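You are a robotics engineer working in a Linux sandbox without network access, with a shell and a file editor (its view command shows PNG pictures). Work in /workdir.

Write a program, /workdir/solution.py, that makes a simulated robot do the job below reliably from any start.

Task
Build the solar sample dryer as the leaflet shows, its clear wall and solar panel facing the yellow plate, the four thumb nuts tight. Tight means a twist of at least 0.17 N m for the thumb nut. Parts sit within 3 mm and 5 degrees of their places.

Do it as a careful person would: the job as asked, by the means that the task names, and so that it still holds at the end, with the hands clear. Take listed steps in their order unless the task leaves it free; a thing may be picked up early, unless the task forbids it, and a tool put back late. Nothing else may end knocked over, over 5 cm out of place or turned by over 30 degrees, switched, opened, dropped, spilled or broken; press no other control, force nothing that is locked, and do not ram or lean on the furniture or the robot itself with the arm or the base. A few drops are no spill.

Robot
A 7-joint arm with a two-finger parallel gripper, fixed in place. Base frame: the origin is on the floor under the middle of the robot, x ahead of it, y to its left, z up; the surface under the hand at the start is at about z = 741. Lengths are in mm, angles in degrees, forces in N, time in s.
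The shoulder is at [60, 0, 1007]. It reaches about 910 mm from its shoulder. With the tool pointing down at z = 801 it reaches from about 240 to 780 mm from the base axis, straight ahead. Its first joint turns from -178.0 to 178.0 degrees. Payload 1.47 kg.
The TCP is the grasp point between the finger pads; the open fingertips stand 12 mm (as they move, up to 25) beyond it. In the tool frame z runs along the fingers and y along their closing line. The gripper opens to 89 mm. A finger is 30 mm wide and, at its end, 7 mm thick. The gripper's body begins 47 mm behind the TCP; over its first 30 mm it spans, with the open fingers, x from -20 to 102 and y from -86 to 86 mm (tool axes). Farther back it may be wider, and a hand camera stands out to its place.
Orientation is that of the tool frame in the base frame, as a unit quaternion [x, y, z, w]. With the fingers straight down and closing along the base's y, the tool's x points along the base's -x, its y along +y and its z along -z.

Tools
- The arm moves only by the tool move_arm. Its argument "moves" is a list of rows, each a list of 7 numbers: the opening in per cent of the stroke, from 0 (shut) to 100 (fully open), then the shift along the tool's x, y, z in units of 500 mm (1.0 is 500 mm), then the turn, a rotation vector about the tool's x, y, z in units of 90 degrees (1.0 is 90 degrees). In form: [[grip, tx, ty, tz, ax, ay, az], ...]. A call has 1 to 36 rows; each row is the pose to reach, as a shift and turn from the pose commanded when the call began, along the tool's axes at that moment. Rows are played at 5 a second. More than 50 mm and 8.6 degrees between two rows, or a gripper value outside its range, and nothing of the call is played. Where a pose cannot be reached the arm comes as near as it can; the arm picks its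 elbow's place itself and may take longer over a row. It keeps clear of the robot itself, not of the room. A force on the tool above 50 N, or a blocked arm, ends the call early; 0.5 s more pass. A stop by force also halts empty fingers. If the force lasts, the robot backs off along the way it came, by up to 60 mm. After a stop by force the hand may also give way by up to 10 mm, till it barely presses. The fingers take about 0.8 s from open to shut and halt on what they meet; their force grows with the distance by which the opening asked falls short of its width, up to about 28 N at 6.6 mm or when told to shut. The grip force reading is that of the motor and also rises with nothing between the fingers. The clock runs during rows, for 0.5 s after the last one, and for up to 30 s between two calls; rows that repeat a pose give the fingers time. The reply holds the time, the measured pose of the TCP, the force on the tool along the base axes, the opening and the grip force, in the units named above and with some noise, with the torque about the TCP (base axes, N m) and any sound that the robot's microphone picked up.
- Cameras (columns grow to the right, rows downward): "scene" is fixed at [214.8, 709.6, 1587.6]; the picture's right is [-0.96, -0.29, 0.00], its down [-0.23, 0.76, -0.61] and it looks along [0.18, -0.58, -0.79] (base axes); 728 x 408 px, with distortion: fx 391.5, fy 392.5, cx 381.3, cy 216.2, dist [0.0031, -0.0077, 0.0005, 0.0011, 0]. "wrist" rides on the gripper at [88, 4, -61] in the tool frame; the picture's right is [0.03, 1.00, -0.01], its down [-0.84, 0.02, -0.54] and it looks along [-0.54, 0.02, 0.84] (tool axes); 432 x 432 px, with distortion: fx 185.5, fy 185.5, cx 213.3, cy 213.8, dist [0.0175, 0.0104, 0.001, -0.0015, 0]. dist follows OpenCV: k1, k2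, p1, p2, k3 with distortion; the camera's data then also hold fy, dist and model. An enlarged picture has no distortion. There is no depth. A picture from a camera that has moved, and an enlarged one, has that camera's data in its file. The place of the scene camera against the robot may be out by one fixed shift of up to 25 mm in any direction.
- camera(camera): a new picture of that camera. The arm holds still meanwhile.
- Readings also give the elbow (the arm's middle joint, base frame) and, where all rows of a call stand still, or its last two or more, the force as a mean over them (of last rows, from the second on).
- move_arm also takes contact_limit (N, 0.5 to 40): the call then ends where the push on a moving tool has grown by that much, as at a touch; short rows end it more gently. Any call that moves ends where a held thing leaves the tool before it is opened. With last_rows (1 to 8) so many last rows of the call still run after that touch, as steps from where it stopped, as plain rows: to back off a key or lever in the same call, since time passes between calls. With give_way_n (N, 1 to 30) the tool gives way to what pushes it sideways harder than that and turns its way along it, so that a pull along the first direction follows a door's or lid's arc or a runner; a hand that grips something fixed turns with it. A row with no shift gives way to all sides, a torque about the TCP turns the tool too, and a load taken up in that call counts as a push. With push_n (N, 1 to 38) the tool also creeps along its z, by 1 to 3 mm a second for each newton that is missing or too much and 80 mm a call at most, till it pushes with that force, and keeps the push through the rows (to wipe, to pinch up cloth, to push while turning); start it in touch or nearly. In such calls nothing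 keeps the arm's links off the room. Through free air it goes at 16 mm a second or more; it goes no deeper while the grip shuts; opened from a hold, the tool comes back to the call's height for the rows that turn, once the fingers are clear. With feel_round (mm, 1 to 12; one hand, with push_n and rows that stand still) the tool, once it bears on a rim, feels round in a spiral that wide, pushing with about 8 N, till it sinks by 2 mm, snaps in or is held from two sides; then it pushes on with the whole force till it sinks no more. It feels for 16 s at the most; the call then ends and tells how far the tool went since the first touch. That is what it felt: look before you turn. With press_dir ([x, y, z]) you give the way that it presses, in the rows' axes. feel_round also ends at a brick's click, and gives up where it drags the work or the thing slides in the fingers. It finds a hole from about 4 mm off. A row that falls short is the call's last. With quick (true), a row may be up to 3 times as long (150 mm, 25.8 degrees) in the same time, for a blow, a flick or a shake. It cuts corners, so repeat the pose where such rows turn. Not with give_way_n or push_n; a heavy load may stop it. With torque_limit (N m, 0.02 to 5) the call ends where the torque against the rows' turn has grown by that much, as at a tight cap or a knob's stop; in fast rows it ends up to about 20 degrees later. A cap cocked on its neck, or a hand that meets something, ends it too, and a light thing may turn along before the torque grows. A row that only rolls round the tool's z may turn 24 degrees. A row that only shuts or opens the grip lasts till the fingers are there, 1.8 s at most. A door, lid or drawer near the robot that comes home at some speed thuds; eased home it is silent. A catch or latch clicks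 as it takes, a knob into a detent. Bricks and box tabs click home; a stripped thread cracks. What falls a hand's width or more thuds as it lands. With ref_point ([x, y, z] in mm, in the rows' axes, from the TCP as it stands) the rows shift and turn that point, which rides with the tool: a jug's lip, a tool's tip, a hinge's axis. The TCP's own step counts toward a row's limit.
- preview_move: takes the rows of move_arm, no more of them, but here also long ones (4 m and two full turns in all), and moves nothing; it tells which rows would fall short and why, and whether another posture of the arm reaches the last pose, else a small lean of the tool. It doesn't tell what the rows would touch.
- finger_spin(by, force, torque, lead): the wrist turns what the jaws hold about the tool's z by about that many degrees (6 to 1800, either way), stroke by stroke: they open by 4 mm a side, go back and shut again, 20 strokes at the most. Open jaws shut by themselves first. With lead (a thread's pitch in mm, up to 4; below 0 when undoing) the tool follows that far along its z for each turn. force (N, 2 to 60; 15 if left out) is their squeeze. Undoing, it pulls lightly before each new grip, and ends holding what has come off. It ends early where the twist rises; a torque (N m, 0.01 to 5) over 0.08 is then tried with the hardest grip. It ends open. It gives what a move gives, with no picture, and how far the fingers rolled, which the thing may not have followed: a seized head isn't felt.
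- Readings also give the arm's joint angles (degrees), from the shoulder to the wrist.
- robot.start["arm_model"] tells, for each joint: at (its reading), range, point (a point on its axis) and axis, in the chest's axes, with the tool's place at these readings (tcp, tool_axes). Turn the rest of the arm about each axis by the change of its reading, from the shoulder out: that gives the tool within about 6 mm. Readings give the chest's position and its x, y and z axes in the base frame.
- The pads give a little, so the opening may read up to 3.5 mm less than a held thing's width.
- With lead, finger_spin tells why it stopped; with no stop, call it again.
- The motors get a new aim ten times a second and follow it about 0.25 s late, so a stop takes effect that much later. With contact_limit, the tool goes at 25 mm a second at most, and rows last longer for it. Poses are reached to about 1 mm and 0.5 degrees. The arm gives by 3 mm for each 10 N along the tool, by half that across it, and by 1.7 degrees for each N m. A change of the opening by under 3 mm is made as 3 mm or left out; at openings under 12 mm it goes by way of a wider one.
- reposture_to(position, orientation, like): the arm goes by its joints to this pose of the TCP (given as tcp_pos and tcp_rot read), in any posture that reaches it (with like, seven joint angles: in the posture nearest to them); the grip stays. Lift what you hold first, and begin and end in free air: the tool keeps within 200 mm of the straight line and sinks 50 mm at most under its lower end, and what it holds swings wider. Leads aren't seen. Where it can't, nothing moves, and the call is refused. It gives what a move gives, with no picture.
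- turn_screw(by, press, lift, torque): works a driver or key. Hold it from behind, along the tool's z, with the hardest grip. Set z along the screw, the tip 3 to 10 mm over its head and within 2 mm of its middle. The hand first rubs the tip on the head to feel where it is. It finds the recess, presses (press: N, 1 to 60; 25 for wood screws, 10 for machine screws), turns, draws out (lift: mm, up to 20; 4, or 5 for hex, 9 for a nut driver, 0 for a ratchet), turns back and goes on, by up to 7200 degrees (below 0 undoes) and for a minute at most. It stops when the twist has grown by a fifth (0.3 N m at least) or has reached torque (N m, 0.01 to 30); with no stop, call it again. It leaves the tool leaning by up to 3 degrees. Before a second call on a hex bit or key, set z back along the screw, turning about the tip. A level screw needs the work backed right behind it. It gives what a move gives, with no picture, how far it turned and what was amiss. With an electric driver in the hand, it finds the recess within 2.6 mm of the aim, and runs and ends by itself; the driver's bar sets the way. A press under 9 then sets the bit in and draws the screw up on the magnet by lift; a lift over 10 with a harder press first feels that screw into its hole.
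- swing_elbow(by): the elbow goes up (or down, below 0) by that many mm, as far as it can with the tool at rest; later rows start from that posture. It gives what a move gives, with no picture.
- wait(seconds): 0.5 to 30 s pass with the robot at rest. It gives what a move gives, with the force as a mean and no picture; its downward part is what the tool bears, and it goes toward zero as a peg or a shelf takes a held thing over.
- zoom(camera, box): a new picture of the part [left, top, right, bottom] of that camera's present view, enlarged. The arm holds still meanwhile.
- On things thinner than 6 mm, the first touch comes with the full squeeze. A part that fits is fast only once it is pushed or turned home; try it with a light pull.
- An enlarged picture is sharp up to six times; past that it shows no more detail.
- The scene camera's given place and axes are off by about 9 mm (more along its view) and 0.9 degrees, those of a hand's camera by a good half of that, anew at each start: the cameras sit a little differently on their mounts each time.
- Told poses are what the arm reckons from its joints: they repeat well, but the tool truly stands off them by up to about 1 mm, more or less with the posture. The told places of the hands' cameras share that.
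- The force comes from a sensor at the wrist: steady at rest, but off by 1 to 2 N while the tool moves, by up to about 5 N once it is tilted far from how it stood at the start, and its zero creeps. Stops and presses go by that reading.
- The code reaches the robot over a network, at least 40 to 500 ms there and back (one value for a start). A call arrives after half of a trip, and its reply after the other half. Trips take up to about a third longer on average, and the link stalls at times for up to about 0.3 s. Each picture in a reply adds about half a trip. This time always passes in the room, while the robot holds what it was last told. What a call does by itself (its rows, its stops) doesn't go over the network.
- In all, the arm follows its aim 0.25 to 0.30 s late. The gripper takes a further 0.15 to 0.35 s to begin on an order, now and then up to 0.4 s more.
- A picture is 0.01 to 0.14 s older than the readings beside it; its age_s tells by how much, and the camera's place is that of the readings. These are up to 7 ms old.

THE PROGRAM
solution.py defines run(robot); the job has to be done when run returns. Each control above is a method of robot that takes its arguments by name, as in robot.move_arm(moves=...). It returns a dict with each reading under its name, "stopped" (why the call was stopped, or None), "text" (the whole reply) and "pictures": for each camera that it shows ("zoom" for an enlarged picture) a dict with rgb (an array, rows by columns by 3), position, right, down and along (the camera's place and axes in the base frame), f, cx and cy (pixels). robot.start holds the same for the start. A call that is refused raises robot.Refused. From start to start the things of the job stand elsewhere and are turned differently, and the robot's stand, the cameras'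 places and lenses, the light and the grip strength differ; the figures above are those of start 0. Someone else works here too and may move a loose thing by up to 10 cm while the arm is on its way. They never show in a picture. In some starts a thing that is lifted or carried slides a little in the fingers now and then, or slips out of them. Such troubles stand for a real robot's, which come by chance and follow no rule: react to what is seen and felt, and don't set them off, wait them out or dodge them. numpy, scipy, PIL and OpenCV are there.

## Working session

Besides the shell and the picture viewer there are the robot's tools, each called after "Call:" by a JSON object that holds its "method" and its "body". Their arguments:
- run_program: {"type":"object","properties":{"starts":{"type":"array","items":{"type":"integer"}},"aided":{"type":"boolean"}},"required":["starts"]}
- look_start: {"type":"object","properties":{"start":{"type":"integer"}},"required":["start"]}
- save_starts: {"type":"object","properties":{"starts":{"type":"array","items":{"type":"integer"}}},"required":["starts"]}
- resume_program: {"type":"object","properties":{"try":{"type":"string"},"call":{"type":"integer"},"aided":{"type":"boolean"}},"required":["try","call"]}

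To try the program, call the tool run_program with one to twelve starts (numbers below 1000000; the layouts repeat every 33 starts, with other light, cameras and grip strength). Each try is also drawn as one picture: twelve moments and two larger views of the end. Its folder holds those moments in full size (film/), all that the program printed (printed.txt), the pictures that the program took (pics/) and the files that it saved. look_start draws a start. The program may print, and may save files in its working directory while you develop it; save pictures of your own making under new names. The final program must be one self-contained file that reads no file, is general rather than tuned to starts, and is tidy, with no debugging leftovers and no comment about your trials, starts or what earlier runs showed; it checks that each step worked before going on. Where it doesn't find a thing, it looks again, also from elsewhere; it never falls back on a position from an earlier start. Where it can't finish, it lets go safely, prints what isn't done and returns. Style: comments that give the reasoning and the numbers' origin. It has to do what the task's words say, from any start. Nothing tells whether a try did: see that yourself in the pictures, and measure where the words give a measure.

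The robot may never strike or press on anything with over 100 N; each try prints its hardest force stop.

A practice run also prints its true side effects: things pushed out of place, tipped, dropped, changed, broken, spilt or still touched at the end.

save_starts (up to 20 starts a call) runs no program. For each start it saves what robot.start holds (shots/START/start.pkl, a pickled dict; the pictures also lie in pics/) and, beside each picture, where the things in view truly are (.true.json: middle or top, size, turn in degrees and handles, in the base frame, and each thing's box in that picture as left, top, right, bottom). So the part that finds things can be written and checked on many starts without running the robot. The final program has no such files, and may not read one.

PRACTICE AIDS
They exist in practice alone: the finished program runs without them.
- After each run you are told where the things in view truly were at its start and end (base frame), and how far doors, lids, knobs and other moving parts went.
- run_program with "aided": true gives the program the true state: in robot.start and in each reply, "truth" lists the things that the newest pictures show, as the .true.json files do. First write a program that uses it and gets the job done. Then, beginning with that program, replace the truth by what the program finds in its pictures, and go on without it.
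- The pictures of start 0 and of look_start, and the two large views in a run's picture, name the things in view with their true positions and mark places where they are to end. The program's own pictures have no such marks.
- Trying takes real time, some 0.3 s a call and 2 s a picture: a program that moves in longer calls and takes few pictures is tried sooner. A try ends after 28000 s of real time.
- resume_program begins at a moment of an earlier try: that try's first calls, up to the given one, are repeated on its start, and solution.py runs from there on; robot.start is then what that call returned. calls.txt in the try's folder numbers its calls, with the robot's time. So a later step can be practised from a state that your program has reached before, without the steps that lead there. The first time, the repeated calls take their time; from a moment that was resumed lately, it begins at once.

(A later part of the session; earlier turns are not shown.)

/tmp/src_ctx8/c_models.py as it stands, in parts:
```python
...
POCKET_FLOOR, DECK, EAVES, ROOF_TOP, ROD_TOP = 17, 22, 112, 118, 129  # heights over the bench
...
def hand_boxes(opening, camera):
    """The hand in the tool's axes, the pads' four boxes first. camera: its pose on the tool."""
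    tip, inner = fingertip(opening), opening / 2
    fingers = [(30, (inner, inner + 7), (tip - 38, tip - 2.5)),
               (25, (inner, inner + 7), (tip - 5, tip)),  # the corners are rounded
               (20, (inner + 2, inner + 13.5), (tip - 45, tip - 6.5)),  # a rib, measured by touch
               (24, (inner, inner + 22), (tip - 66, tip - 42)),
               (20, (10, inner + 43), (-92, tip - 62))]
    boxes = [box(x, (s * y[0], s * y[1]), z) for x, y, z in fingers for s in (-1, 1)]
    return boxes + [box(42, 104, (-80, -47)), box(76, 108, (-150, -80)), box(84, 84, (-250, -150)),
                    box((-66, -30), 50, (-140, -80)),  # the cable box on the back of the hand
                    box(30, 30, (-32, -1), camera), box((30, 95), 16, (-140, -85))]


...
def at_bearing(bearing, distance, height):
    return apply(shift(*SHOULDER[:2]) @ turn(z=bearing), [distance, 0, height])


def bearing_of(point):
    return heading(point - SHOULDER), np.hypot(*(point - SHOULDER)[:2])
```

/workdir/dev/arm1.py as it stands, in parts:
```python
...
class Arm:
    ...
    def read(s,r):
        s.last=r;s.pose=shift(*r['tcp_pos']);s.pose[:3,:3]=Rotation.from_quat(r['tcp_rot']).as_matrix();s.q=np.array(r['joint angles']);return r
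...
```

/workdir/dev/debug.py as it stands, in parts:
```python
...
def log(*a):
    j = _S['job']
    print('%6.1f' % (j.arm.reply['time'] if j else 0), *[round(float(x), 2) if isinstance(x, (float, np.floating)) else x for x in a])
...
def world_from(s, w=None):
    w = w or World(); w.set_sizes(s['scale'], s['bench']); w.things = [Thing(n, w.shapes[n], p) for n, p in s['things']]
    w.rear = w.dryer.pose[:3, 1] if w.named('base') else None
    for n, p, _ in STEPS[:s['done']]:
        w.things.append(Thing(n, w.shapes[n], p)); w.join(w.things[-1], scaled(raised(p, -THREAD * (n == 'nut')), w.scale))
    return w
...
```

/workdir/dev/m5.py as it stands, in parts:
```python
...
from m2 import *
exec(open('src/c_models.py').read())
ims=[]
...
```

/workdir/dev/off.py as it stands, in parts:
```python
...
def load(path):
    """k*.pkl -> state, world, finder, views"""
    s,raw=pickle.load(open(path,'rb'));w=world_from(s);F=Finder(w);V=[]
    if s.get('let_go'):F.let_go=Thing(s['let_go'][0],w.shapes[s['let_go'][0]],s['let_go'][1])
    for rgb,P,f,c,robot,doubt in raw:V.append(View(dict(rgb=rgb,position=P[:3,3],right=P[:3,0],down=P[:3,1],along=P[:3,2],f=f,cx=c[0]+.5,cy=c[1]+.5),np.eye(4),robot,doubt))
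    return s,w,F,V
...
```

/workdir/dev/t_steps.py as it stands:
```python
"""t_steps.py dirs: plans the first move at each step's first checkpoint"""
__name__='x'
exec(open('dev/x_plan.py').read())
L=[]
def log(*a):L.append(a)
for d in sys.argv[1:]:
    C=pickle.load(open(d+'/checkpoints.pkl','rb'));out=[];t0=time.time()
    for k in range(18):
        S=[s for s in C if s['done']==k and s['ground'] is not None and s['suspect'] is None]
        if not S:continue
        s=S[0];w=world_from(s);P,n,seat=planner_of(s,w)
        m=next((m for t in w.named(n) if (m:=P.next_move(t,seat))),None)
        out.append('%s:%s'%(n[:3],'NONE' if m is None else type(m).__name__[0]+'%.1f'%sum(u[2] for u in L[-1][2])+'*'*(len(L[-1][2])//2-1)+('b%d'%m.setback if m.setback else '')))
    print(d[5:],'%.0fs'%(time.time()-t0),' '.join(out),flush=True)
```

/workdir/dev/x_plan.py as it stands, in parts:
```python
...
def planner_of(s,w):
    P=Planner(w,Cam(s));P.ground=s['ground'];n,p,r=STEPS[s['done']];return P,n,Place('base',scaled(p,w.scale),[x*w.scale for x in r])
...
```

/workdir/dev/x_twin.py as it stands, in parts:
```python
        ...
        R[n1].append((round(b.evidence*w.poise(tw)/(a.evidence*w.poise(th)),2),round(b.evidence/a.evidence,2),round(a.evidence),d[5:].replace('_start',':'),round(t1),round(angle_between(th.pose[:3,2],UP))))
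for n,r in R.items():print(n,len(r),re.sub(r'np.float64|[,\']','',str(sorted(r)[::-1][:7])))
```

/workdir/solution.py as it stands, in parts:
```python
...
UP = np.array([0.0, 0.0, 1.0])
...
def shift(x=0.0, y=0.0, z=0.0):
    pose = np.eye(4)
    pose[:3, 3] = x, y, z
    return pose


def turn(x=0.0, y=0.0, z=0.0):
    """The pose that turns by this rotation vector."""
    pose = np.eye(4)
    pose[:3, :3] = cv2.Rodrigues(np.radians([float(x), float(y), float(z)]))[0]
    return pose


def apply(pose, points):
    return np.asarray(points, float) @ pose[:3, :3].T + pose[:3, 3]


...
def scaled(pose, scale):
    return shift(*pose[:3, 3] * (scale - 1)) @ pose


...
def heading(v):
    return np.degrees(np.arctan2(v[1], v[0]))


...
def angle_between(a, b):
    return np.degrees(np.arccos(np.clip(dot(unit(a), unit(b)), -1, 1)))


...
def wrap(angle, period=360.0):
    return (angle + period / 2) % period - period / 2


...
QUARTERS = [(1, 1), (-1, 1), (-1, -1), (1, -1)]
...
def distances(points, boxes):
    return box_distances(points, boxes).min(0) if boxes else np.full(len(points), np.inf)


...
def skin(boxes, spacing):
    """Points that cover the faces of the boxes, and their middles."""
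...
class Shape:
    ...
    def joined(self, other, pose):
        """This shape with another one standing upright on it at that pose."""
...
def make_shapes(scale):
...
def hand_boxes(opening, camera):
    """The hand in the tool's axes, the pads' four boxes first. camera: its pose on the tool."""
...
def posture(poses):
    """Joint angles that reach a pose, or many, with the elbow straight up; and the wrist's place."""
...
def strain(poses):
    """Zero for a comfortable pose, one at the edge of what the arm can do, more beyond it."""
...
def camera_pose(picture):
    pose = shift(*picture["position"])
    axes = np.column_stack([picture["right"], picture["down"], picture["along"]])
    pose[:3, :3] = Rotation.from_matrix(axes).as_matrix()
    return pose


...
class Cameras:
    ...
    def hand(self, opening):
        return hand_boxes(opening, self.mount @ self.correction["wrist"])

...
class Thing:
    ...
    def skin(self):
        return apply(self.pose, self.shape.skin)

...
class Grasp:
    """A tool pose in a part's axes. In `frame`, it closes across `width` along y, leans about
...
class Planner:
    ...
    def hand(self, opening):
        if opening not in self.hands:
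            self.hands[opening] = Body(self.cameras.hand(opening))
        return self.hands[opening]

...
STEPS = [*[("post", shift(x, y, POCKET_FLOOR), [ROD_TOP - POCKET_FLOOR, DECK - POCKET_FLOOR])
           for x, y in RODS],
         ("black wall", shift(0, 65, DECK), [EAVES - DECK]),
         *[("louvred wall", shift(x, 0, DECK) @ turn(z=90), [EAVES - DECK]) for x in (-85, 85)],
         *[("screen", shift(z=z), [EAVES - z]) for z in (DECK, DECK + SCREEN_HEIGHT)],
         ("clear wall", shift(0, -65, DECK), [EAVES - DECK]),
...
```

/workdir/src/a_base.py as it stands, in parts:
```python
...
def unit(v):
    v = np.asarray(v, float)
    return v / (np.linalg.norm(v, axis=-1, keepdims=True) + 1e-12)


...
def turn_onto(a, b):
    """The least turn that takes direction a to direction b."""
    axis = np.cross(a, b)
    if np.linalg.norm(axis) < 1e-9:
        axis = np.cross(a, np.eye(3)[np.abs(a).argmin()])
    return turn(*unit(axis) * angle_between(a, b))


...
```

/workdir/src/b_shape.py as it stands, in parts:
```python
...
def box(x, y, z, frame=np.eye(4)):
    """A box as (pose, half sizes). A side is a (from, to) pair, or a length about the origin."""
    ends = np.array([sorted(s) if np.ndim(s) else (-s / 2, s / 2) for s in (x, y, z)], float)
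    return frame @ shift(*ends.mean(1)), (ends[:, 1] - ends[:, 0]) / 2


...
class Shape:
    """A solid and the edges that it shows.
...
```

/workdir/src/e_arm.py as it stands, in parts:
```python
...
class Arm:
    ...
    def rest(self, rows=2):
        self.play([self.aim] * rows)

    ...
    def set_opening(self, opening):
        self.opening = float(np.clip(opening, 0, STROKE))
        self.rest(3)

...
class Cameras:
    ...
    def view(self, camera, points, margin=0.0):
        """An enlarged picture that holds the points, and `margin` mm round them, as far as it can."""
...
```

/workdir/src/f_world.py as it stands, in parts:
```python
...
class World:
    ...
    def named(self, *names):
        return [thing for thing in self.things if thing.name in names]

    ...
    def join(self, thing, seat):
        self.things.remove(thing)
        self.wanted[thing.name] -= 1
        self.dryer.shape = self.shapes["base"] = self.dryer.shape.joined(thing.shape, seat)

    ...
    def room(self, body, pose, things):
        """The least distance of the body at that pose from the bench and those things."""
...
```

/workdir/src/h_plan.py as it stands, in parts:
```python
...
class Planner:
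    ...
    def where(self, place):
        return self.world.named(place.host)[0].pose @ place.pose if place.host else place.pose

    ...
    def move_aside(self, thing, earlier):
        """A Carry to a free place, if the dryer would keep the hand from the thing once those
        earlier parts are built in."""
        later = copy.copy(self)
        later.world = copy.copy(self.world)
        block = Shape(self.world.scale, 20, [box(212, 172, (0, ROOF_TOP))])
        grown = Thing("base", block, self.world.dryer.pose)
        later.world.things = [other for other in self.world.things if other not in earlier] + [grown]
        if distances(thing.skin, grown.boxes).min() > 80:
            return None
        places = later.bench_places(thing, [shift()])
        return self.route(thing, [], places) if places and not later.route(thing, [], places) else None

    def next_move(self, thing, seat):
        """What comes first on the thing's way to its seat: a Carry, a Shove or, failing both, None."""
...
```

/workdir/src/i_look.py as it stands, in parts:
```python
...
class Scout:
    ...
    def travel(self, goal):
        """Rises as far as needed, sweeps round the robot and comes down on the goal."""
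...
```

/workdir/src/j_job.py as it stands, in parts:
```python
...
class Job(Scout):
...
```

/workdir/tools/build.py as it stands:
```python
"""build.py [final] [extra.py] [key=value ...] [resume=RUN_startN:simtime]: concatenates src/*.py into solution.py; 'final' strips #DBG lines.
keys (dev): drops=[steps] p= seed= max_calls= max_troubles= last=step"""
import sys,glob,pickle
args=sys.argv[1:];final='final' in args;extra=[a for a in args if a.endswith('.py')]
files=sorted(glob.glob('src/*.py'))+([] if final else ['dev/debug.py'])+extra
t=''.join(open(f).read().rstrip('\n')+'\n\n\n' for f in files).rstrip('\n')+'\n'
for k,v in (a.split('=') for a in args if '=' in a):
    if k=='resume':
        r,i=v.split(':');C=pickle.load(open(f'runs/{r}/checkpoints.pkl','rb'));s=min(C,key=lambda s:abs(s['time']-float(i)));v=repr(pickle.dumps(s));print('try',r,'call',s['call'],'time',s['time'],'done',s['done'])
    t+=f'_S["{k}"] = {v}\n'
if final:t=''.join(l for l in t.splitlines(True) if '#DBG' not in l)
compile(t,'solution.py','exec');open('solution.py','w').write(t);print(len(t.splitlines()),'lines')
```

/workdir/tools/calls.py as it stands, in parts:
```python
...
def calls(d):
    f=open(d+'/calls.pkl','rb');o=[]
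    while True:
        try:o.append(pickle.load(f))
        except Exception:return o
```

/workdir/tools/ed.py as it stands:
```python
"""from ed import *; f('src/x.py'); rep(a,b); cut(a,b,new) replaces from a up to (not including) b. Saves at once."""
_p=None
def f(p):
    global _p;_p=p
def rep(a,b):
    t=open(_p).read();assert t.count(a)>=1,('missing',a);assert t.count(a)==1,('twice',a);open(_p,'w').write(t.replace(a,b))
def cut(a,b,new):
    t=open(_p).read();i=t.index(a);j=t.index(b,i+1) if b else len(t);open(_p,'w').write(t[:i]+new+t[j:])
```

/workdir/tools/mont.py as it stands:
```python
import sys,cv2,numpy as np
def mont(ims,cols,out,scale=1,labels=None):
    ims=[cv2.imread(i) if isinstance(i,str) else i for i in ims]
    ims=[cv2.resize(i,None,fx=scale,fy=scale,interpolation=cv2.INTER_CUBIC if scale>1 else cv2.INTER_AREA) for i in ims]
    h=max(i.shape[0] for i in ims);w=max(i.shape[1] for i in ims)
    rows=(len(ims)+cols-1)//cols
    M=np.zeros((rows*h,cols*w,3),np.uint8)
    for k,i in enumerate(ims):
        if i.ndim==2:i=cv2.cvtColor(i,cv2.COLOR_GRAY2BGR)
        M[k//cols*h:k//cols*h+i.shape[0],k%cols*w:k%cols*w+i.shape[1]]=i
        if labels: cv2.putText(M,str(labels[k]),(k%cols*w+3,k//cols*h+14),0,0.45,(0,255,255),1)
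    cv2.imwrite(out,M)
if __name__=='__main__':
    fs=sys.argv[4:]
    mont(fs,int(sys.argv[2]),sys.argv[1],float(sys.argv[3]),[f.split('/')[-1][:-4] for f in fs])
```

```bash
cd /workdir && python - <<'EOF'
for s in (24,21):
    L=[l.split() for l in open(f'runs/033_start{s}/calls.txt')]
    c={'move_arm':'m','zoom':'Z','reposture_to':'R','finger_spin':'S','wait':'w'}
    print(s)
    for i in range(100,len(L),40):print(i+1,L[i][1],''.join(c[l[3]] for l in L[i:i+40]))
EOF
ls runs/033_start24/pics | sed -n '1,6p;300,304p'; cat runs/033_start24/pics/$(ls runs/033_start24/pics | grep json | sed -n 150p)
```

```text
24
101 214.9 ZmmmmmZZmmmmmmmmZZmRmZmZmmmmmZZmmmmmZZmm
141 291.9 mmmmmmZZmZmZmmmmmZZmmmmmmmmZZmZmZmmmmmZZ
181 362.6 mmmmmmmmmmZZmZmZmmmmmZZmmmmmmmmZZmRmZmZm
221 444.4 mmmmmZZmmmmmmmmZZmZmZmmmmmmZZmmmmmmmmZZm
261 524.2 ZmZmmmmmZZmmmmmmmmZZmZmZmmmmmmZZmmmmmmmm
301 602.6 ZZmZmmZmmmmmZZmmmmmmmmZZmZmZmmmmmmZmZmZm
341 677.1 ZmZZmZmZmmmmmZZmmmmmmmmmmZZmZmZmmmmZmZmZ
381 785.7 mZmZZmZmZmmmmZmZmZmZmZZmZmZmmmmZmZmZmZmZ
421 873.6 ZmZmZmmmmZmZmZmZmZZmZmZmmmmZmZmZmZmZZmZm
461 981.1 ZmmmmZmZmZmZmZZmZmZmmmmZmRmZmZmZmZZmZmZm
501 1096.8 mmmmmmZmZmZmZmZZmZmZmmmmmZZmmmmmZZmmmmmm
541 1189.1 ZZmmSSmmmZZmZmZmmmmmZZmmmZZmmmmmmZZmmSSm
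581 1517.9 mmZZmZmZmmmmmZZmmmZZmmmmmmZZmmSSmmmZZmZm
621 1717.2 ZmmmmmZZmmmZZmmmmmmZZmmSSmmmZZmmSmmmmSmm
661 1939.0 mmSmmmmSmmmZmZmmmmmZZmmmmmmmmZZmZmZmmmmm
701 2039.3 ZZmmmmmmmmmmZZmZmZmmmmmZZmmmZZmmmmmmZZmm
21
101 188.4 mmmmmZZmmmmmmmmmmZZmRmZmZmmmmmZZmmmmmmmm
141 254.1 mmZZmZmZmmmmmZZmmmmmmmmmmZZmmZmZmmmmmmZZ
181 318.1 mmmmmmmmmmZZmZmZmmmmmmZZmmmmmmmmZZmZmZmm
221 387.0 mmmZZmmmmmmmmZZmZmZmmmmmZZmmmmmmmmZZmZmZ
261 449.9 mmmmmZZmmmmmmmmZZmZmZmmmmmZZmmmmmmmmZZmZ
301 519.5 mZmmmmmmZZmmmmmmmmZZmZmZmmmmmZZmmmmmmmmZ
341 583.0 ZmZmZmmmmmZmZmZmZmZZmmZmZmmmmmmZZmmmmmZZ
381 670.2 mmmmmmZZmmSSSmmmZZmZmZmmmmmZZmmmZZmmmZZm
421 892.7 mmmmmZZmmSSSmmmZZmZmZmmmmmZZmmmZZmmmZZmm
461 1113.5 mmmmZZmmSSSmmmZZmZmZmmmmmZZmmmZZmmmmmmZZ
501 1335.9 mmSSSmmmZZmmSmmmmSmmmmSmmmmSmmmmZmZmmmmm
541 1614.6 mZZmmmmmmmmmmZZmmmZmZmmmmmmmZZmmmmmmmmZZ
581 1680.7 mZmZmmmmmmZZmmmZZmmmmmmZZmm
000_scene.json
000_scene.png
000_wrist.json
000_wrist.png
002_zoom.json
002_zoom.png
477_zoom.png
479_zoom.json
479_zoom.png
481_zoom.json
481_zoom.png
{"position": [571.8, 290.1, 1098.0], "right": [0.4514, -0.8916, 0.0359], "down": [-0.8903, -0.4527, -0.0491], "along": [0.0601, -0.0098, -0.9982], "f": 383.9, "cx": 355.4, "cy": 319.7, "age_s": 0.046}
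```

```bash
cd /workdir && P=runs/033_start24/pics; python tools/mont.py v/c9_24.png 4 0.9 $P/368_zoom.png $P/370_zoom.png $P/388_zoom.png $P/406_zoom.png $P/460_zoom.png $P/499_zoom.png $P/519_zoom.png runs/033_start21/pics/345_zoom.png 2>&1 | tail -1; ls $P | grep png | sed 's/_zoom.png//' | awk '$1>365 && $1<530' | tr '\n' ' '
```

```text
368 370 377 379 381 383 385 386 389 391 397 398 409 410 413 415 420 422 424 426 428 429 432 434 439 441 443 445 447 448 451 453 458 460 462 464 466 467 469 472 477 479 481 483 485 486 488 490 496 498 500 502 504 505 507 509 514 517 519 521 523 524 526 528 
```

```bash
cd /workdir && P=runs/033_start24/pics; ls $P | grep png | sed 's/_zoom.png//' | awk '$1>525 && $1<590' | tr '\n' ' '; echo; ls runs/033_start21/pics | grep png | sed 's/_zoom.png//' | awk '$1>365 && $1<440' | tr '\n' ' '; python tools/mont.py v/c9_24.png 4 0.9 $P/413_zoom.png $P/415_zoom.png $P/434_zoom.png $P/453_zoom.png $P/472_zoom.png $P/490_zoom.png $P/509_zoom.png $P/528_zoom.png
```

```text
526 528 533 538 540 542 544 545 547 549 558 560 562 564 566 567 569 571 578 579 585 586 
369 370 380 381 383 385 392 394 396 398 400 401 405 407 414 415 421 422 430 431 
```

View /workdir/v/c9_24.png

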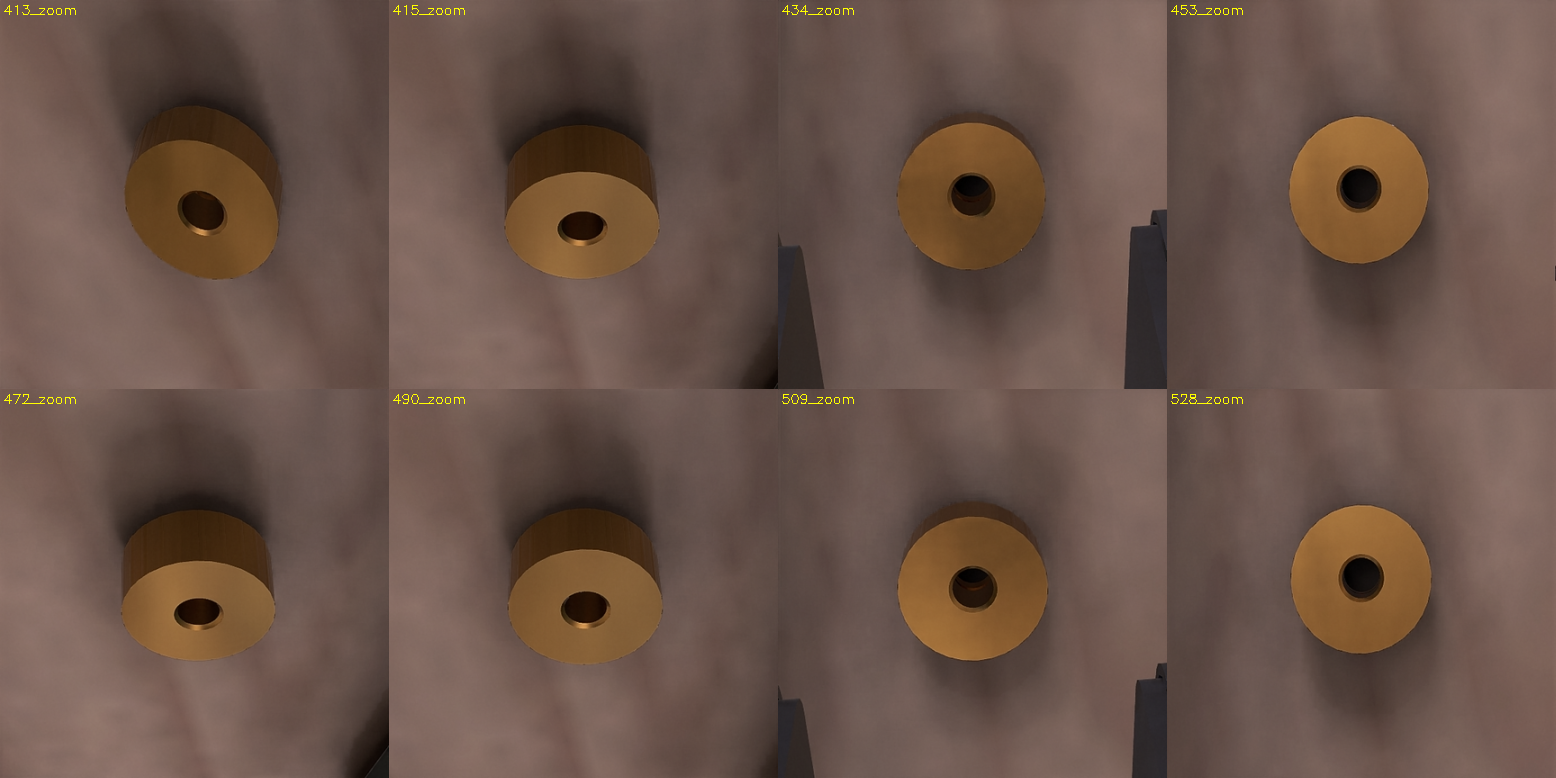

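```bash
cd /workdir && cat > dev/x_met.py <<'EOF'
import json,sys
exec(open('solution.py').read())
np.set_printoptions(precision=1,suppress=True,linewidth=200)
def case(s,pics,base,yaw,roofz,nut,tcp0):
    d=f'runs/033_start{s}/pics/'
    sc=(roofz-nut[2])/(125-7);bench=nut[2]-7*sc
    S=make_shapes(sc);B=shift(*base,bench)@turn(z=yaw);sh=S['base']
    for n,p,_ in STEPS[:11]:sh=sh.joined(S[n],scaled(p,sc))
    dry=Thing('base',sh,B)
    c0=camera_pose(json.load(open(d+'000_wrist.json')))
    T0=shift()@turn(y=180);mount=inv(T0)@c0;mount[:3,3]=[88,4,-61]
    print(s,'scale',round(sc,3),'nut in base',apply(inv(B),nut))
    for k in pics:
        tool=camera_pose(json.load(open(d+'%03d_zoom.json'%k)))@inv(mount)
        lean=angle_between(tool[:3,2],-UP)*np.sign(tool[2,0])
        g=Grasp(turn(z=heading(tool[:3,0])),24.4*sc,3.5*sc,lean)
        grip=shift(nut[0],nut[1],bench)@g.tool
        H=hand_boxes(24.4*sc+15,mount)
        r=[distances(apply(grip,skin([b],3)),dry.boxes).min() for b in H]
        print(k,'lean',round(lean),'yaw in base',round(wrap(heading(tool[:3,0])-yaw)),'up',round(tool[2,3]-grip[2,3]),'strain',round(float(strain(grip)),2),np.array(r[6:]),posture(grip)[0][[3,4,5,6]])
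case(24,[415,434,453,472,490,509,528,549,571],(497,359),-69,852,(614,427,739),None)
EOF
python dev/x_met.py
```

```text
24 scale 0.958 nut in base [-21.6 133.6   6.7]
415 lean -28 yaw in base 13 up 74 strain 0.69 [78.6 26.9 72.4  2.4  9.6  7.2 50.3 33.3 61.4 64.8] [52.2 30.2 68.2 72.2]
434 lean 28 yaw in base -167 up 73 strain 0.69 [26.9 78.6  2.4 72.3  9.5  7.2 50.1 48.2 35.3 50.8] [  52.3   30.3   68.1 -107.8]
453 lean 45 yaw in base -168 up 86 strain 0.91 [23.  78.9 10.4 77.2 16.6 11.1 45.2 54.5 48.4 56.4] [  41.8   45.1   78.7 -115.1]
472 lean -35 yaw in base 13 up 74 strain 0.78 [79.1 25.6 75.   5.6 12.4  9.  47.8 35.9 60.5 68.4] [48.5 36.4 72.3 68.5]
490 lean -20 yaw in base 13 up 74 strain 0.62 [77.4 28.2 69.5 -0.4  6.8  4.8 57.2 28.9 64.  61.4] [54.8 22.  64.7 77.7]
509 lean 20 yaw in base -167 up 73 strain 0.62 [28.2 77.4 -0.3 69.6  6.9  4.9 57.  45.  29.5 46.1] [  54.7   22.3   64.8 -102.5]
528 lean 45 yaw in base -167 up 84 strain 0.93 [23.3 79.1 10.8 77.4 16.9 11.4 46.  55.1 48.3 56.7] [  40.7   44.9   79.3 -115. ]
549 lean -22 yaw in base 13 up 120 strain 0.64 [77.7 28.  70.2  0.2  7.5  5.4 55.6 30.2 64.5 62.2] [54.2 24.  65.5 76.3]
571 lean -10 yaw in base 21 up 61 strain 0.71 [73.7 28.9 66.5 -0.5  4.8  1.2 57.6 16.  73.6 64.8] [51.5 10.7 66.1 77.5]
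```

```bash
cd /workdir && cat > dev/probe_hand.py <<'EOF'
def _probe(self):
    eye = camera_pose(self.cameras.lenses["scene"])[:3, 3]; out = []
    spot = at_bearing(np.clip(bearing_of(eye)[0], -40, 50), 480, self.world.bench + 330)
    best = None
    way = unit(eye - spot)
    for face in (1, -1):   # tool x along the line of sight
        for roll in range(0, 360, 15):
            pose = shift(*spot) @ turn_onto([face, 0, 0], way) @ turn(x=roll)
            c = float(strain(pose)) + (angle_between(pose[:3, 2], -UP) > 75) + (face > 0) * .1 + angle_between(pose[:3, 2], -UP) / 200
            if best is None or c < best[0]: best = c, pose
    log(best[0], eye, spot)
    self.travel(best[1])
    for o in (89, 70, 55, 38, 19, 0):
        self.arm.set_opening(o); self.arm.rest(4)
        v = self.cameras.view("scene", apply(self.arm.pose, [[0, 0, -70]]), 105)
        out.append((o, self.arm.width, self.arm.pose, v.rgb, v.pose, v.f, v.centre))
    pickle.dump((out, self.cameras.mount), open('hand.pkl', 'wb'))
Job.follow_leaflet = _probe
EOF
python tools/build.py dev/probe_hand.py resume=032_start150:175
```

```text
try 032_start150 call 98 time 190.5 done 0
2496 lines
```

Call:
{"method": "resume_program", "body": {"try": "032_start150", "call": 98, "aided": true}}

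```text
start 150: the program ran to its end; ended at 226 s after 20 calls; force stops 0; side effects: none; picture: runs/034_start150/film.png
truly, at the start (base frame, mm): dryer base middle [461.0, 32.0, 805.0], turned 10.0 degrees; grooved post middle [561.0, -68.0, 788.0], turned -128.0 degrees; grooved post middle [604.0, 7.0, 788.0], turned 23.0 degrees; grooved post middle [565.0, -156.0, 788.0], turned 47.0 degrees; grooved post middle [657.0, -94.0, 788.0], turned -47.0 degrees; louvred wall middle [462.0, 300.0, 789.0], turned -82.0 degrees; louvred wall middle [497.0, 304.0, 789.0], turned -82.0 degrees; clear wall middle [532.0, 309.0, 789.0], turned -82.0 degrees; black wall middle [567.0, 314.0, 789.0], turned -82.0 degrees; drying screen middle [351.0, 227.0, 760.0], turned -65.0 degrees; drying screen middle [333.0, 432.0, 760.0], turned 116.0 degrees; dryer roof middle [408.0, -236.0, 754.0], turned 105.0 degrees; dryer fan middle [660.0, -176.0, 755.0], turned -13.0 degrees; square mast middle [498.0, -372.0, 784.0], turned -82.0 degrees; solar panel middle [617.0, -438.0, 764.0], turned -148.0 degrees; thumb nut middle [650.0, 49.0, 749.0], turned 165.0 degrees
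truly, at the end (base frame, mm): dryer base middle [461.0, 32.0, 805.0], turned 10.0 degrees; grooved post middle [561.0, -68.0, 788.0], turned -128.0 degrees; grooved post middle [604.0, 7.0, 788.0], turned 23.0 degrees; grooved post middle [565.0, -156.0, 788.0], turned 47.0 degrees; grooved post middle [657.0, -94.0, 788.0], turned -47.0 degrees; louvred wall middle [462.0, 300.0, 789.0], turned -82.0 degrees; louvred wall middle [497.0, 304.0, 789.0], turned -82.0 degrees; clear wall middle [532.0, 309.0, 789.0], turned -82.0 degrees; black wall middle [567.0, 314.0, 789.0], turned -82.0 degrees; drying screen middle [351.0, 227.0, 760.0], turned -65.0 degrees; drying screen middle [333.0, 432.0, 760.0], turned 116.0 degrees; dryer roof middle [408.0, -236.0, 754.0], turned 105.0 degrees; dryer fan middle [660.0, -176.0, 755.0], turned -13.0 degrees; solar panel middle [617.0, -438.0, 764.0], turned -148.0 degrees; thumb nut middle [650.0, 49.0, 749.0], turned 165.0 degrees; thumb nut middle [401.0, 325.0, 749.0], turned -151.0 degrees
```

```bash
cd /workdir && cp bak/final_v1.py solution.py && cat > dev/x_hand.py <<'EOF'
import pickle,glob
_S={};log=lambda *a:0
for p in sorted(glob.glob('src/[a-c]_*.py')):exec(open(p).read())
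out,mount=pickle.load(open('runs/034_start150/hand.pkl','rb'));K=3;ims=[]
for o,w,tool,rgb,cam,f,c in out:
    # the picture, redrawn on the tool's y-z plane
    y,z=np.meshgrid(np.arange(-100,100,1/K),np.arange(-160,35,1/K))
    P=apply(inv(cam)@tool,np.stack([0*y,y,z],-1));px=(c+f*P[...,:2]/P[...,2:]).astype(np.float32)
    im=cv2.remap(rgb[...,::-1].copy(),px,None,cv2.INTER_CUBIC);im=(255*(im/255)**.6).astype(np.uint8)
    q=lambda y,z:(int((y+100)*K),int((z+160)*K))
    for fr,h in hand_boxes(w,mount)[:-4]:
        pts=apply(fr,[(0,a*h[1],b*h[2]) for a,b in QUARTERS]);cv2.polylines(im,[np.array([q(p[1],p[2]) for p in pts])],True,(0,0,255),1)
    for a in range(-100,100,10):
        for b in range(-160,35,10):cv2.circle(im,q(a,b),2 if a%50==0 or b%50==0 else 1,(0,255,255),-1)
    cv2.putText(im,'%.1f'%w,(5,25),0,.8,(0,255,0),2);ims.append(im)
cv2.imwrite('v/c9_hand.png',np.vstack([np.hstack(ims[:3]),np.hstack(ims[3:])]))
EOF
python dev/x_hand.py
```

```text
(no output)
```

View /workdir/v/c9_hand.png

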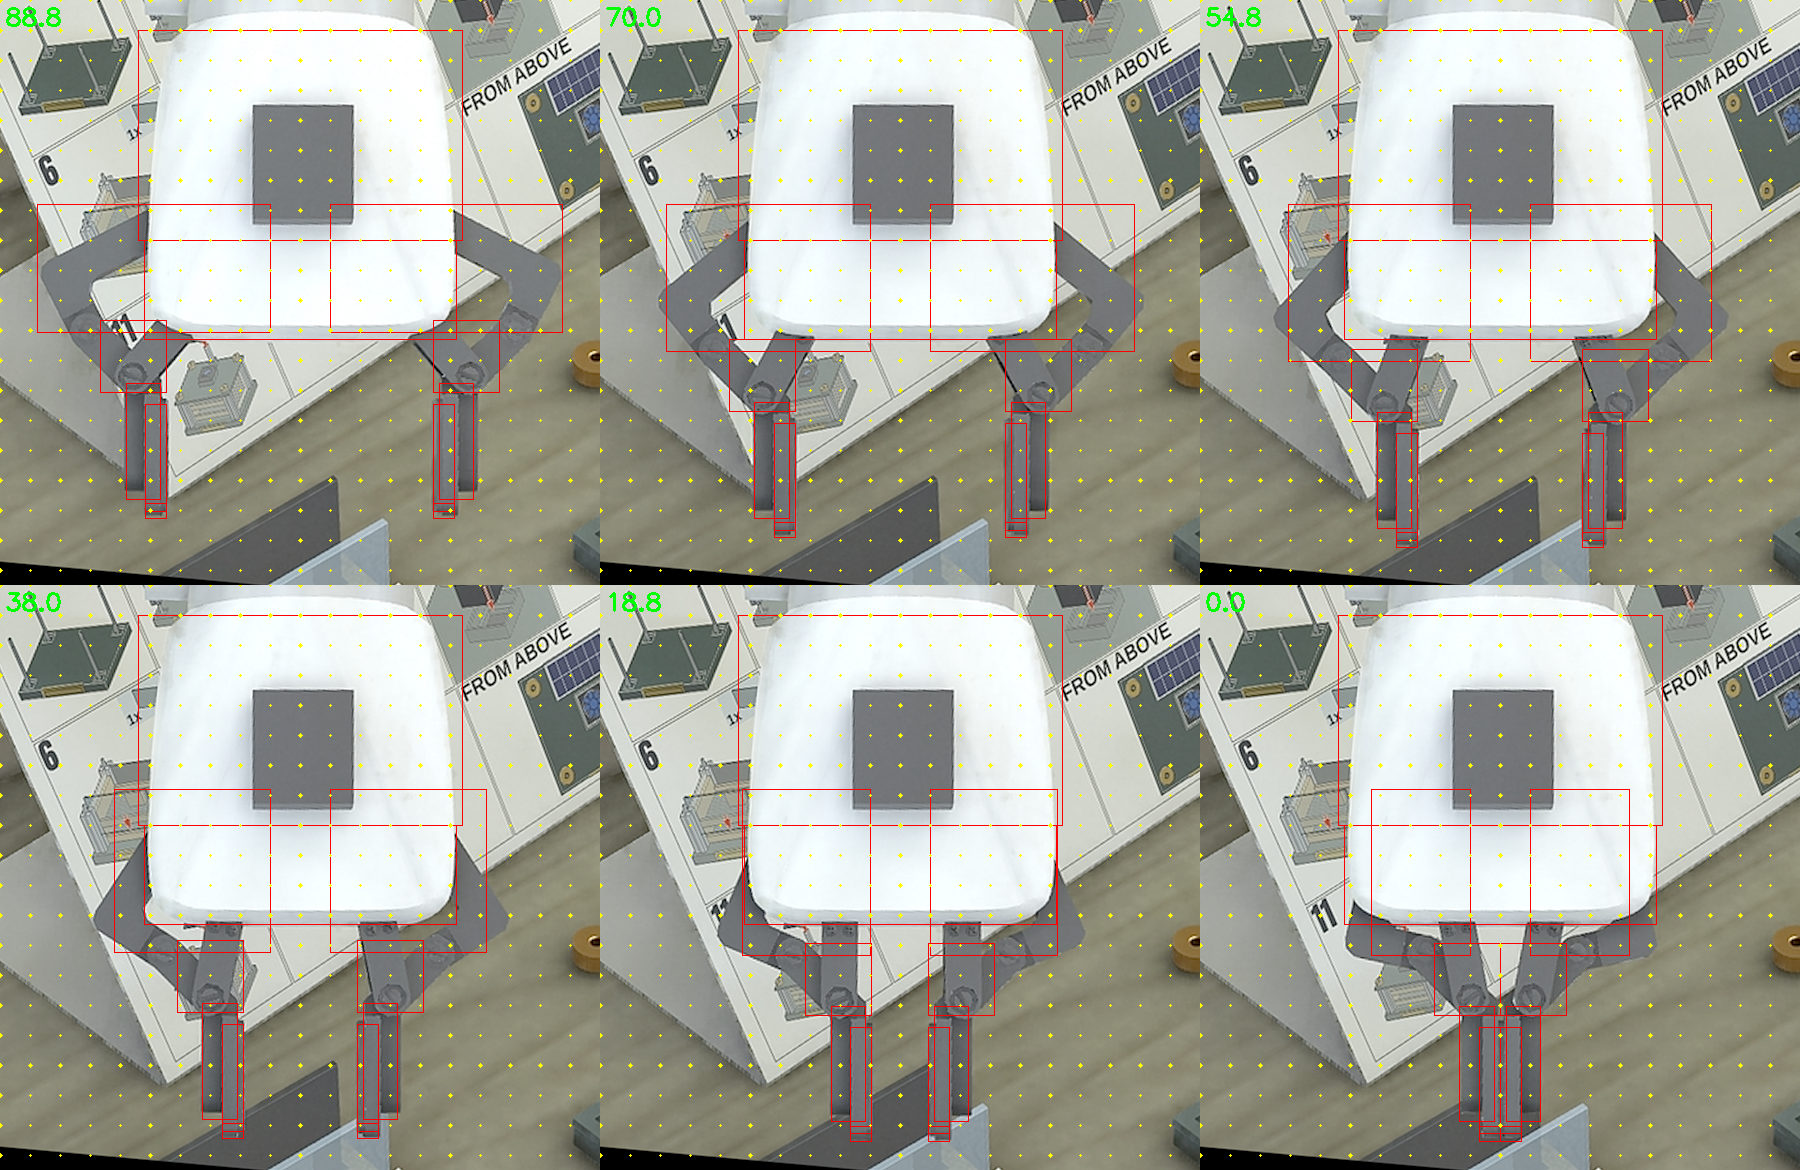

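```bash
cd /workdir && (timeout 280 python dev/t_steps.py runs/032_start{142,146,134,139} > /tmp/old_a.txt 2>&1 &) ; timeout 280 python dev/t_steps.py runs/032_start{136,143,147,148} > /tmp/old_b.txt 2>&1; sleep 20; PYTHONPATH=tools python - <<'EOF'
from ed import *
f('src/c_models.py')
rep('''               (24, (inner, inner + 22), (tip - 66, tip - 42)),
               (20, (10, inner + 43), (-92, tip - 62))]
''','''               (24, (inner, inner + 22), (tip - 66, tip - 42)),  # the links, measured from pictures
               (20, (inner + 20, inner + 31), (tip - 66, tip - 53)),
               (20, (10, 54 + 0.39 * opening), (-92, tip - 62))]
''')
f('src/h_plan.py')
rep('''        block = Shape(self.world.scale, 20, [box(212, 172, (0, ROOF_TOP))])
''','''        block = Shape(self.world.scale, 20, [box(220, 180, (0, ROOF_TOP))])  # 5 mm to spare all round
''')
EOF
(timeout 250 python dev/t_steps.py runs/032_start{142,146,134,139} > /tmp/new_a.txt 2>&1 &) ; timeout 250 python dev/t_steps.py runs/032_start{136,143,147,148} > /tmp/new_b.txt 2>&1; sleep 10; cat /tmp/old_?.txt /tmp/new_?.txt | sort -s -k1,1 | cut -c5-230
```

```text
start134 30s pos:C0.1 pos:C0.0 pos:C0.3 pos:C0.2 bla:C0.4 lou:C0.2 lou:C0.1 scr:C0.3 scr:C2.9 cle:C0.3 roo:C0.3 nut:C0.4 nut:C0.4 nut:C0.4 nut:C0.3 fan:C0.2 mas:C0.0 pan:C2.8
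start134 32s pos:C0.1 pos:C0.0 pos:C0.3 pos:C0.2 bla:C0.4 lou:C0.2 lou:C0.1 scr:C1.3 scr:C2.9 cle:C0.3 roo:C0.3 nut:C0.4 nut:C0.4 nut:C0.4 nut:C0.3 fan:C0.2 mas:C0.0 pan:C2.8
start136 29s pos:C0.3 pos:C0.2 pos:C0.1 pos:C0.1 bla:C0.2 lou:C0.3 lou:C0.4 scr:C1.2 scr:C0.0 cle:C0.2 roo:C0.2 nut:C0.4 nut:C0.3 nut:C0.3 nut:C0.3 fan:C0.2 mas:C0.0 pan:C1.0
start136 31s pos:C0.3 pos:C0.2 pos:C0.1 pos:C0.1 bla:C0.2 lou:C0.3 lou:C0.4 scr:C2.0 scr:C0.0 cle:C0.2 roo:C0.2 nut:C0.4 nut:C0.3 nut:C0.3 nut:C0.3 fan:C0.2 mas:C0.0 pan:C1.0
start139 31s pos:C0.4 pos:C2.3 pos:C2.3 pos:C2.6 bla:C1.3 lou:C1.6 lou:C0.2 scr:C0.8 scr:C0.4 cle:C0.5 roo:C0.2 nut:C0.5 nut:C1.0 nut:C0.5 nut:C0.3 fan:C0.5 mas:C0.3 pan:C4.1
start139 32s pos:C0.4 pos:C2.3 pos:C2.3 pos:C2.6 bla:C1.3 lou:C1.6 lou:C0.2 scr:C1.7 scr:C0.4 cle:C0.5 roo:C0.2 nut:C0.5 nut:C1.0 nut:C0.5 nut:C0.3 fan:C0.5 mas:C0.3 pan:C4.1
start142 32s pos:C0.4 pos:C0.4 pos:C0.4 pos:C0.0 bla:C0.3 lou:C0.5 lou:C0.3 scr:C1.4 scr:C0.1 cle:C0.3 roo:C0.4 nut:C0.5 nut:C0.5 nut:C0.3 nut:C0.4 fan:C0.3 mas:C0.2 pan:S1.8
start142 33s pos:C0.4 pos:C0.4 pos:C0.4 pos:C0.0 bla:C0.3 lou:C0.5 lou:C0.3 scr:C2.3 scr:C0.1 cle:C0.3 roo:C0.4 nut:C0.5 nut:C0.5 nut:C0.3 nut:C0.4 fan:C0.3 mas:C0.2 pan:S1.8
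start143 33s pos:C0.0 pos:C0.0 pos:C0.2 pos:C0.0 bla:C0.4 lou:C0.2 lou:C0.2 scr:C0.5 scr:C0.3 cle:C0.4 roo:C0.1 nut:C0.5 nut:C0.5 nut:C0.3 nut:C0.3 fan:C0.4 mas:C0.1 pan:C9.2
start143 35s pos:C0.0 pos:C0.0 pos:C0.2 pos:C0.0 bla:C0.4 lou:C0.2 lou:C0.2 scr:C1.3 scr:C0.3 cle:C0.4 roo:C0.1 nut:C0.5 nut:C0.5 nut:C0.3 nut:C0.3 fan:C0.4 mas:C0.1 pan:C9.2
start146 29s pos:C0.0 pos:C0.0 pos:C0.0 pos:C0.0 bla:C0.4 lou:C0.2 lou:C0.1 scr:C1.2 scr:C0.4 cle:C0.7 roo:C0.1 nut:C0.4 nut:C0.4 nut:C0.4 nut:C0.3 fan:C0.4 mas:C0.0 pan:C1.0
start146 29s pos:C0.0 pos:C0.0 pos:C0.0 pos:C0.1 bla:C0.4 lou:C0.2 lou:C0.1 scr:C2.1 scr:C0.4 cle:C0.7 roo:C0.1 nut:C0.4 nut:C0.4 nut:C0.4 nut:C0.3 fan:C0.4 mas:C0.0 pan:C1.0
start147 34s pos:C0.3 pos:C2.1 pos:C0.0 pos:C0.0 bla:C0.4 lou:C0.2 lou:C0.2 scr:C0.8 scr:C0.3 cle:C0.5 roo:C0.1 nut:C0.7 nut:C0.6 nut:C0.3 nut:C0.3 fan:C1.0 mas:C0.4 pan:C6.9
start147 35s pos:C0.3 pos:C2.1 pos:C0.0 pos:C0.0 bla:C0.4 lou:C0.2 lou:C0.2 scr:C1.3 scr:C0.3 cle:C0.5 roo:C0.1 nut:C0.7 nut:C0.6 nut:C0.3 nut:C0.3 fan:C1.0 mas:C0.4 pan:C6.9
start148 36s pos:C0.0 pos:C0.0 pos:C0.0 pos:C0.4 bla:C1.1 lou:C0.2 lou:C0.2 scr:C1.1 scr:C0.6 cle:C0.6 roo:C0.1 nut:C0.7 nut:C0.7 nut:C0.7 nut:C0.7 fan:C2.0 mas:C0.0 pan:C11.3
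start148 38s pos:C0.0 pos:C0.0 pos:C0.0 pos:C0.4 bla:C1.1 lou:C0.2 lou:C0.2 scr:C1.8 scr:C0.6 cle:C0.6 roo:C0.1 nut:C0.7 nut:C0.7 nut:C0.7 nut:C0.7 fan:C2.0 mas:C0.0 pan:C11.3
```

```bash
cd /workdir && cat dev/x_plan.py | head -20; grep -h "plan screen" runs/032_start*/printed.txt | sed -E 's/np.float64//g; s/array//g; s/ +/ /g' | awk 'NR%2==1' | cut -c1-150; cat > dev/x_screen.py <<'EOF'
__name__='x'
exec(open('dev/x_plan.py').read())
L=[]
def log(*a):L.append(a)
for d in sorted(glob.glob('runs/032_start*')):
    C=pickle.load(open(d+'/checkpoints.pkl','rb'))
    s=[s for s in C if s['done']==7][0];o=[]
    for sc in (s['scale'],0.915):
        s=dict(s,scale=sc);w=world_from(s);P,n,seat=planner_of(s,w)
        for t in w.named(n):
            m=P.next_move(t,seat)
            if not isinstance(m,Carry):o.append(str(type(m).__name__));continue
            pose=P.where(m.place)@m.tool
            o.append('%.3f g%d x%d open %.0f room %.1f'%(sc,L[-1][2][-1][1],len(L[-1][2])//2,m.openings[1],w.room(P.hand(m.openings[1]),pose,[w.dryer])))
    print(d[9:],' | '.join(o),flush=True)
EOF
timeout 550 python dev/x_screen.py
```

```text
exec(open('dev/off.py').read())
class Cam:
    def __init__(s,st):s.m=st['mount']@st['corr']['wrist']
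    def hand(s,o):return hand_boxes(o,s.m)
def planner_of(s,w):
    P=Planner(w,Cam(s));P.ground=s['ground'];n,p,r=STEPS[s['done']];return P,n,Place('base',scaled(p,w.scale),[x*w.scale for x in r])
if __name__=='__main__':
  for k in sys.argv[1:]:
    s,w,F,V=load(glob.glob('runs/%s_start%s/k%s_*.pkl'%tuple(k.split(':')))[0]);F.take_stock(V,True)
    P,n,seat=planner_of(s,w)
    if n not in w.missing():
        s['things']=[(t.name,t.pose) for t in w.things];pickle.dump(s,open('data/c_%s.pkl'%k.replace(':','_'),'wb'))
        m=P.next_move(w.named(n)[-1],seat);print(k,type(m).__name__)
 184.1 plan screen [(0, 0, (0.2), ([ 61., 389., 778., -0., -0., -83.])), (3, 0, (0.0), ([ 68., 400., 783., -0., -0., 8.]))]
 301.0 plan screen [(0, 0, (0.2), ([ 61., 389., 778., -0., -0., -83.])), (3, 0, (0.0), ([ 68., 400., 783., -0., -0., 8.]))]
 640.5 plan screen [(0, 0, (0.1), ([ 83., 508., 778., -0., -0., 39.])), (23, 0, (0.2), ([ 35., 527., 835., -0., 0., 80.]))]
 470.2 plan screen [(0, 0, (0.1), ([ 58., 534., 787., -0., -0., -40.])), (7, 0, (0.2), ([ 28., 552., 809., 0., -0., 35.]))]
 175.2 plan screen [(0, 0, (0.1), ([ 78., 433., 786., -0., -0., -49.])), (4, 0, (0.0), ([ 80., 400., 791., -0., 0., -10.]))]
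 591.0 plan screen [(0, 0, (0.0), ([103., 627., 786., -0., 0., -4.])), (22, 0, (0.0), ([ 54., 566., 842., 0., -0., 21.]))]
 529.3 plan screen [(0, 1, (0.3), ([ 80., 727., 783., 0., 10., -0.])), (17, 1, (0.1), ([ 39., 630., 840., 4., 9., -25.]))]
 510.6 plan screen [(0, 0, (0.1), ([ 60., 475., 782., 0., -0., -53.])), (13, 0, (0.4), ([ 35., 542., 804., 0., 0., 77.]))]
 492.1 plan screen [(0, 28, (0.6), ([ 14., 281., 768., 1., -10., 6.])), (26, 28, (0.8), ([-24., 510., 789., 10., -3., 73.]))]
 563.5 plan screen [(0, 13, (0.1), ([ 83., 457., 771., 0., -0., -26.])), (19, 13, (0.4), ([ 45., 475., 792., -0., -0., 86.]))]
 174.1 plan screen [(0, 13, (0.1), ([ 43., 376., 770., 0., 0., -60.])), (13, 13, (0.0), ([ -4., 610., 775., -0., 0., -4.]))]
 536.1 plan screen [(0, 0, (0.2), ([ 58., 600., 770., -0., -0., 88.])), (21, 0, (0.0), ([ 8., 415., 827., 0., -0., -15.]))]
 428.7 plan screen [(0, 39, (0.5), ([ 56., 497., 769., 0., -0., -13.])), (17, 39, (0.6), ([ 31., 451., 789., 0., 0., 5.]))]
 157.0 plan screen [(0, 0, (0.2), ([ 50., 406., 780., 0., -0., 74.])), (15, 0, (0.0), ([ 64., 460., 785., -0., -0., 4.]))]
 492.0 plan screen [(0, 0, (0.1), ([ 71., 664., 780., -0., -0., -64.])), (26, 0, (0.2), ([ 24., 552., 837., 0., -0., -90.]))]
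 449.4 plan screen [(0, 0, (0.1), ([ 93., 481., 778., 0., -0., 35.])), (21, 0, (1.0), ([ 65., 519., 798., -0., -0., -79.]))]
 201.3 plan screen [(0, 0, (0.2), ([ 38., 368., 779., 0., 0., -77.])), (1, 0, (0.2), ([-16., 520., 784., -0., -0., 74.]))]
 586.4 plan screen [(0, 0, (0.1), ([ 58., 511., 779., 0., -0., -59.])), (20, 0, (0.0), ([ 5., 402., 838., 0., -0., -6.]))]
start133 0.944 g39 x1 open 52 room 4.0 | 0.944 g39 x1 open 52 room 4.0 | 0.915 g39 x1 open 51 room 2.0 | 0.915 g39 x1 open 51 room 2.0
start134 0.997 g26 x1 open 54 room 7.6 | 0.997 g31 x1 open 54 room 5.7 | 0.915 g26 x1 open 51 room 2.0 | 0.915 g31 x1 open 51 room 2.0
start136 0.935 g26 x1 open 52 room 3.4 | 0.935 g26 x1 open 52 room 3.4 | 0.915 g26 x1 open 51 room 2.0 | 0.915 g26 x1 open 51 room 2.0
start139 0.947 g39 x1 open 53 room 4.2 | 0.947 g39 x2 open 26 room 11.2 | 0.915 g39 x1 open 51 room 2.0 | 0.915 g105 x1 open 20 room 0.9
start140 0.995 g26 x1 open 54 room 7.4 | 0.995 g1 x1 open 18 room 1.8 | 0.915 g26 x1 open 51 room 2.0 | 0.915 g118 x1 open 20 room 0.9
start142 0.929 g28 x1 open 52 room 3.0 | 0.929 g26 x1 open 52 room 3.0 | 0.915 g28 x1 open 51 room 2.0 | 0.915 g26 x1 open 51 room 2.0
start143 0.996 g26 x1 open 54 room 7.5 | 0.996 g26 x1 open 54 room 7.5 | 0.915 g26 x1 open 51 room 2.0 | 0.915 g26 x1 open 51 room 2.0
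start144 0.941 g26 x1 open 52 room 3.8 | 0.941 g26 x1 open 52 room 3.8 | 0.915 g39 x1 open 51 room 2.0 | 0.915 g39 x1 open 51 room 2.0
start146 0.931 g39 x1 open 52 room 3.1 | 0.931 g39 x1 open 52 room 3.1 | 0.915 g26 x1 open 51 room 2.0 | 0.915 g26 x1 open 51 room 2.0
start147 0.969 g39 x1 open 53 room 5.7 | 0.969 g39 x1 open 53 room 5.7 | 0.915 g26 x1 open 51 room 2.0 | 0.915 g26 x1 open 51 room 2.0
start148 0.939 g39 x1 open 52 room 3.7 | 0.939 g40 x1 open 52 room 3.7 | 0.915 g26 x1 open 51 room 2.0 | 0.915 g27 x1 open 51 room 2.0
start150 0.978 g26 x1 open 54 room 6.3 | 0.978 g26 x1 open 54 room 6.3 | 0.915 g26 x1 open 51 room 2.0 | 0.915 g26 x1 open 51 room 2.0
```

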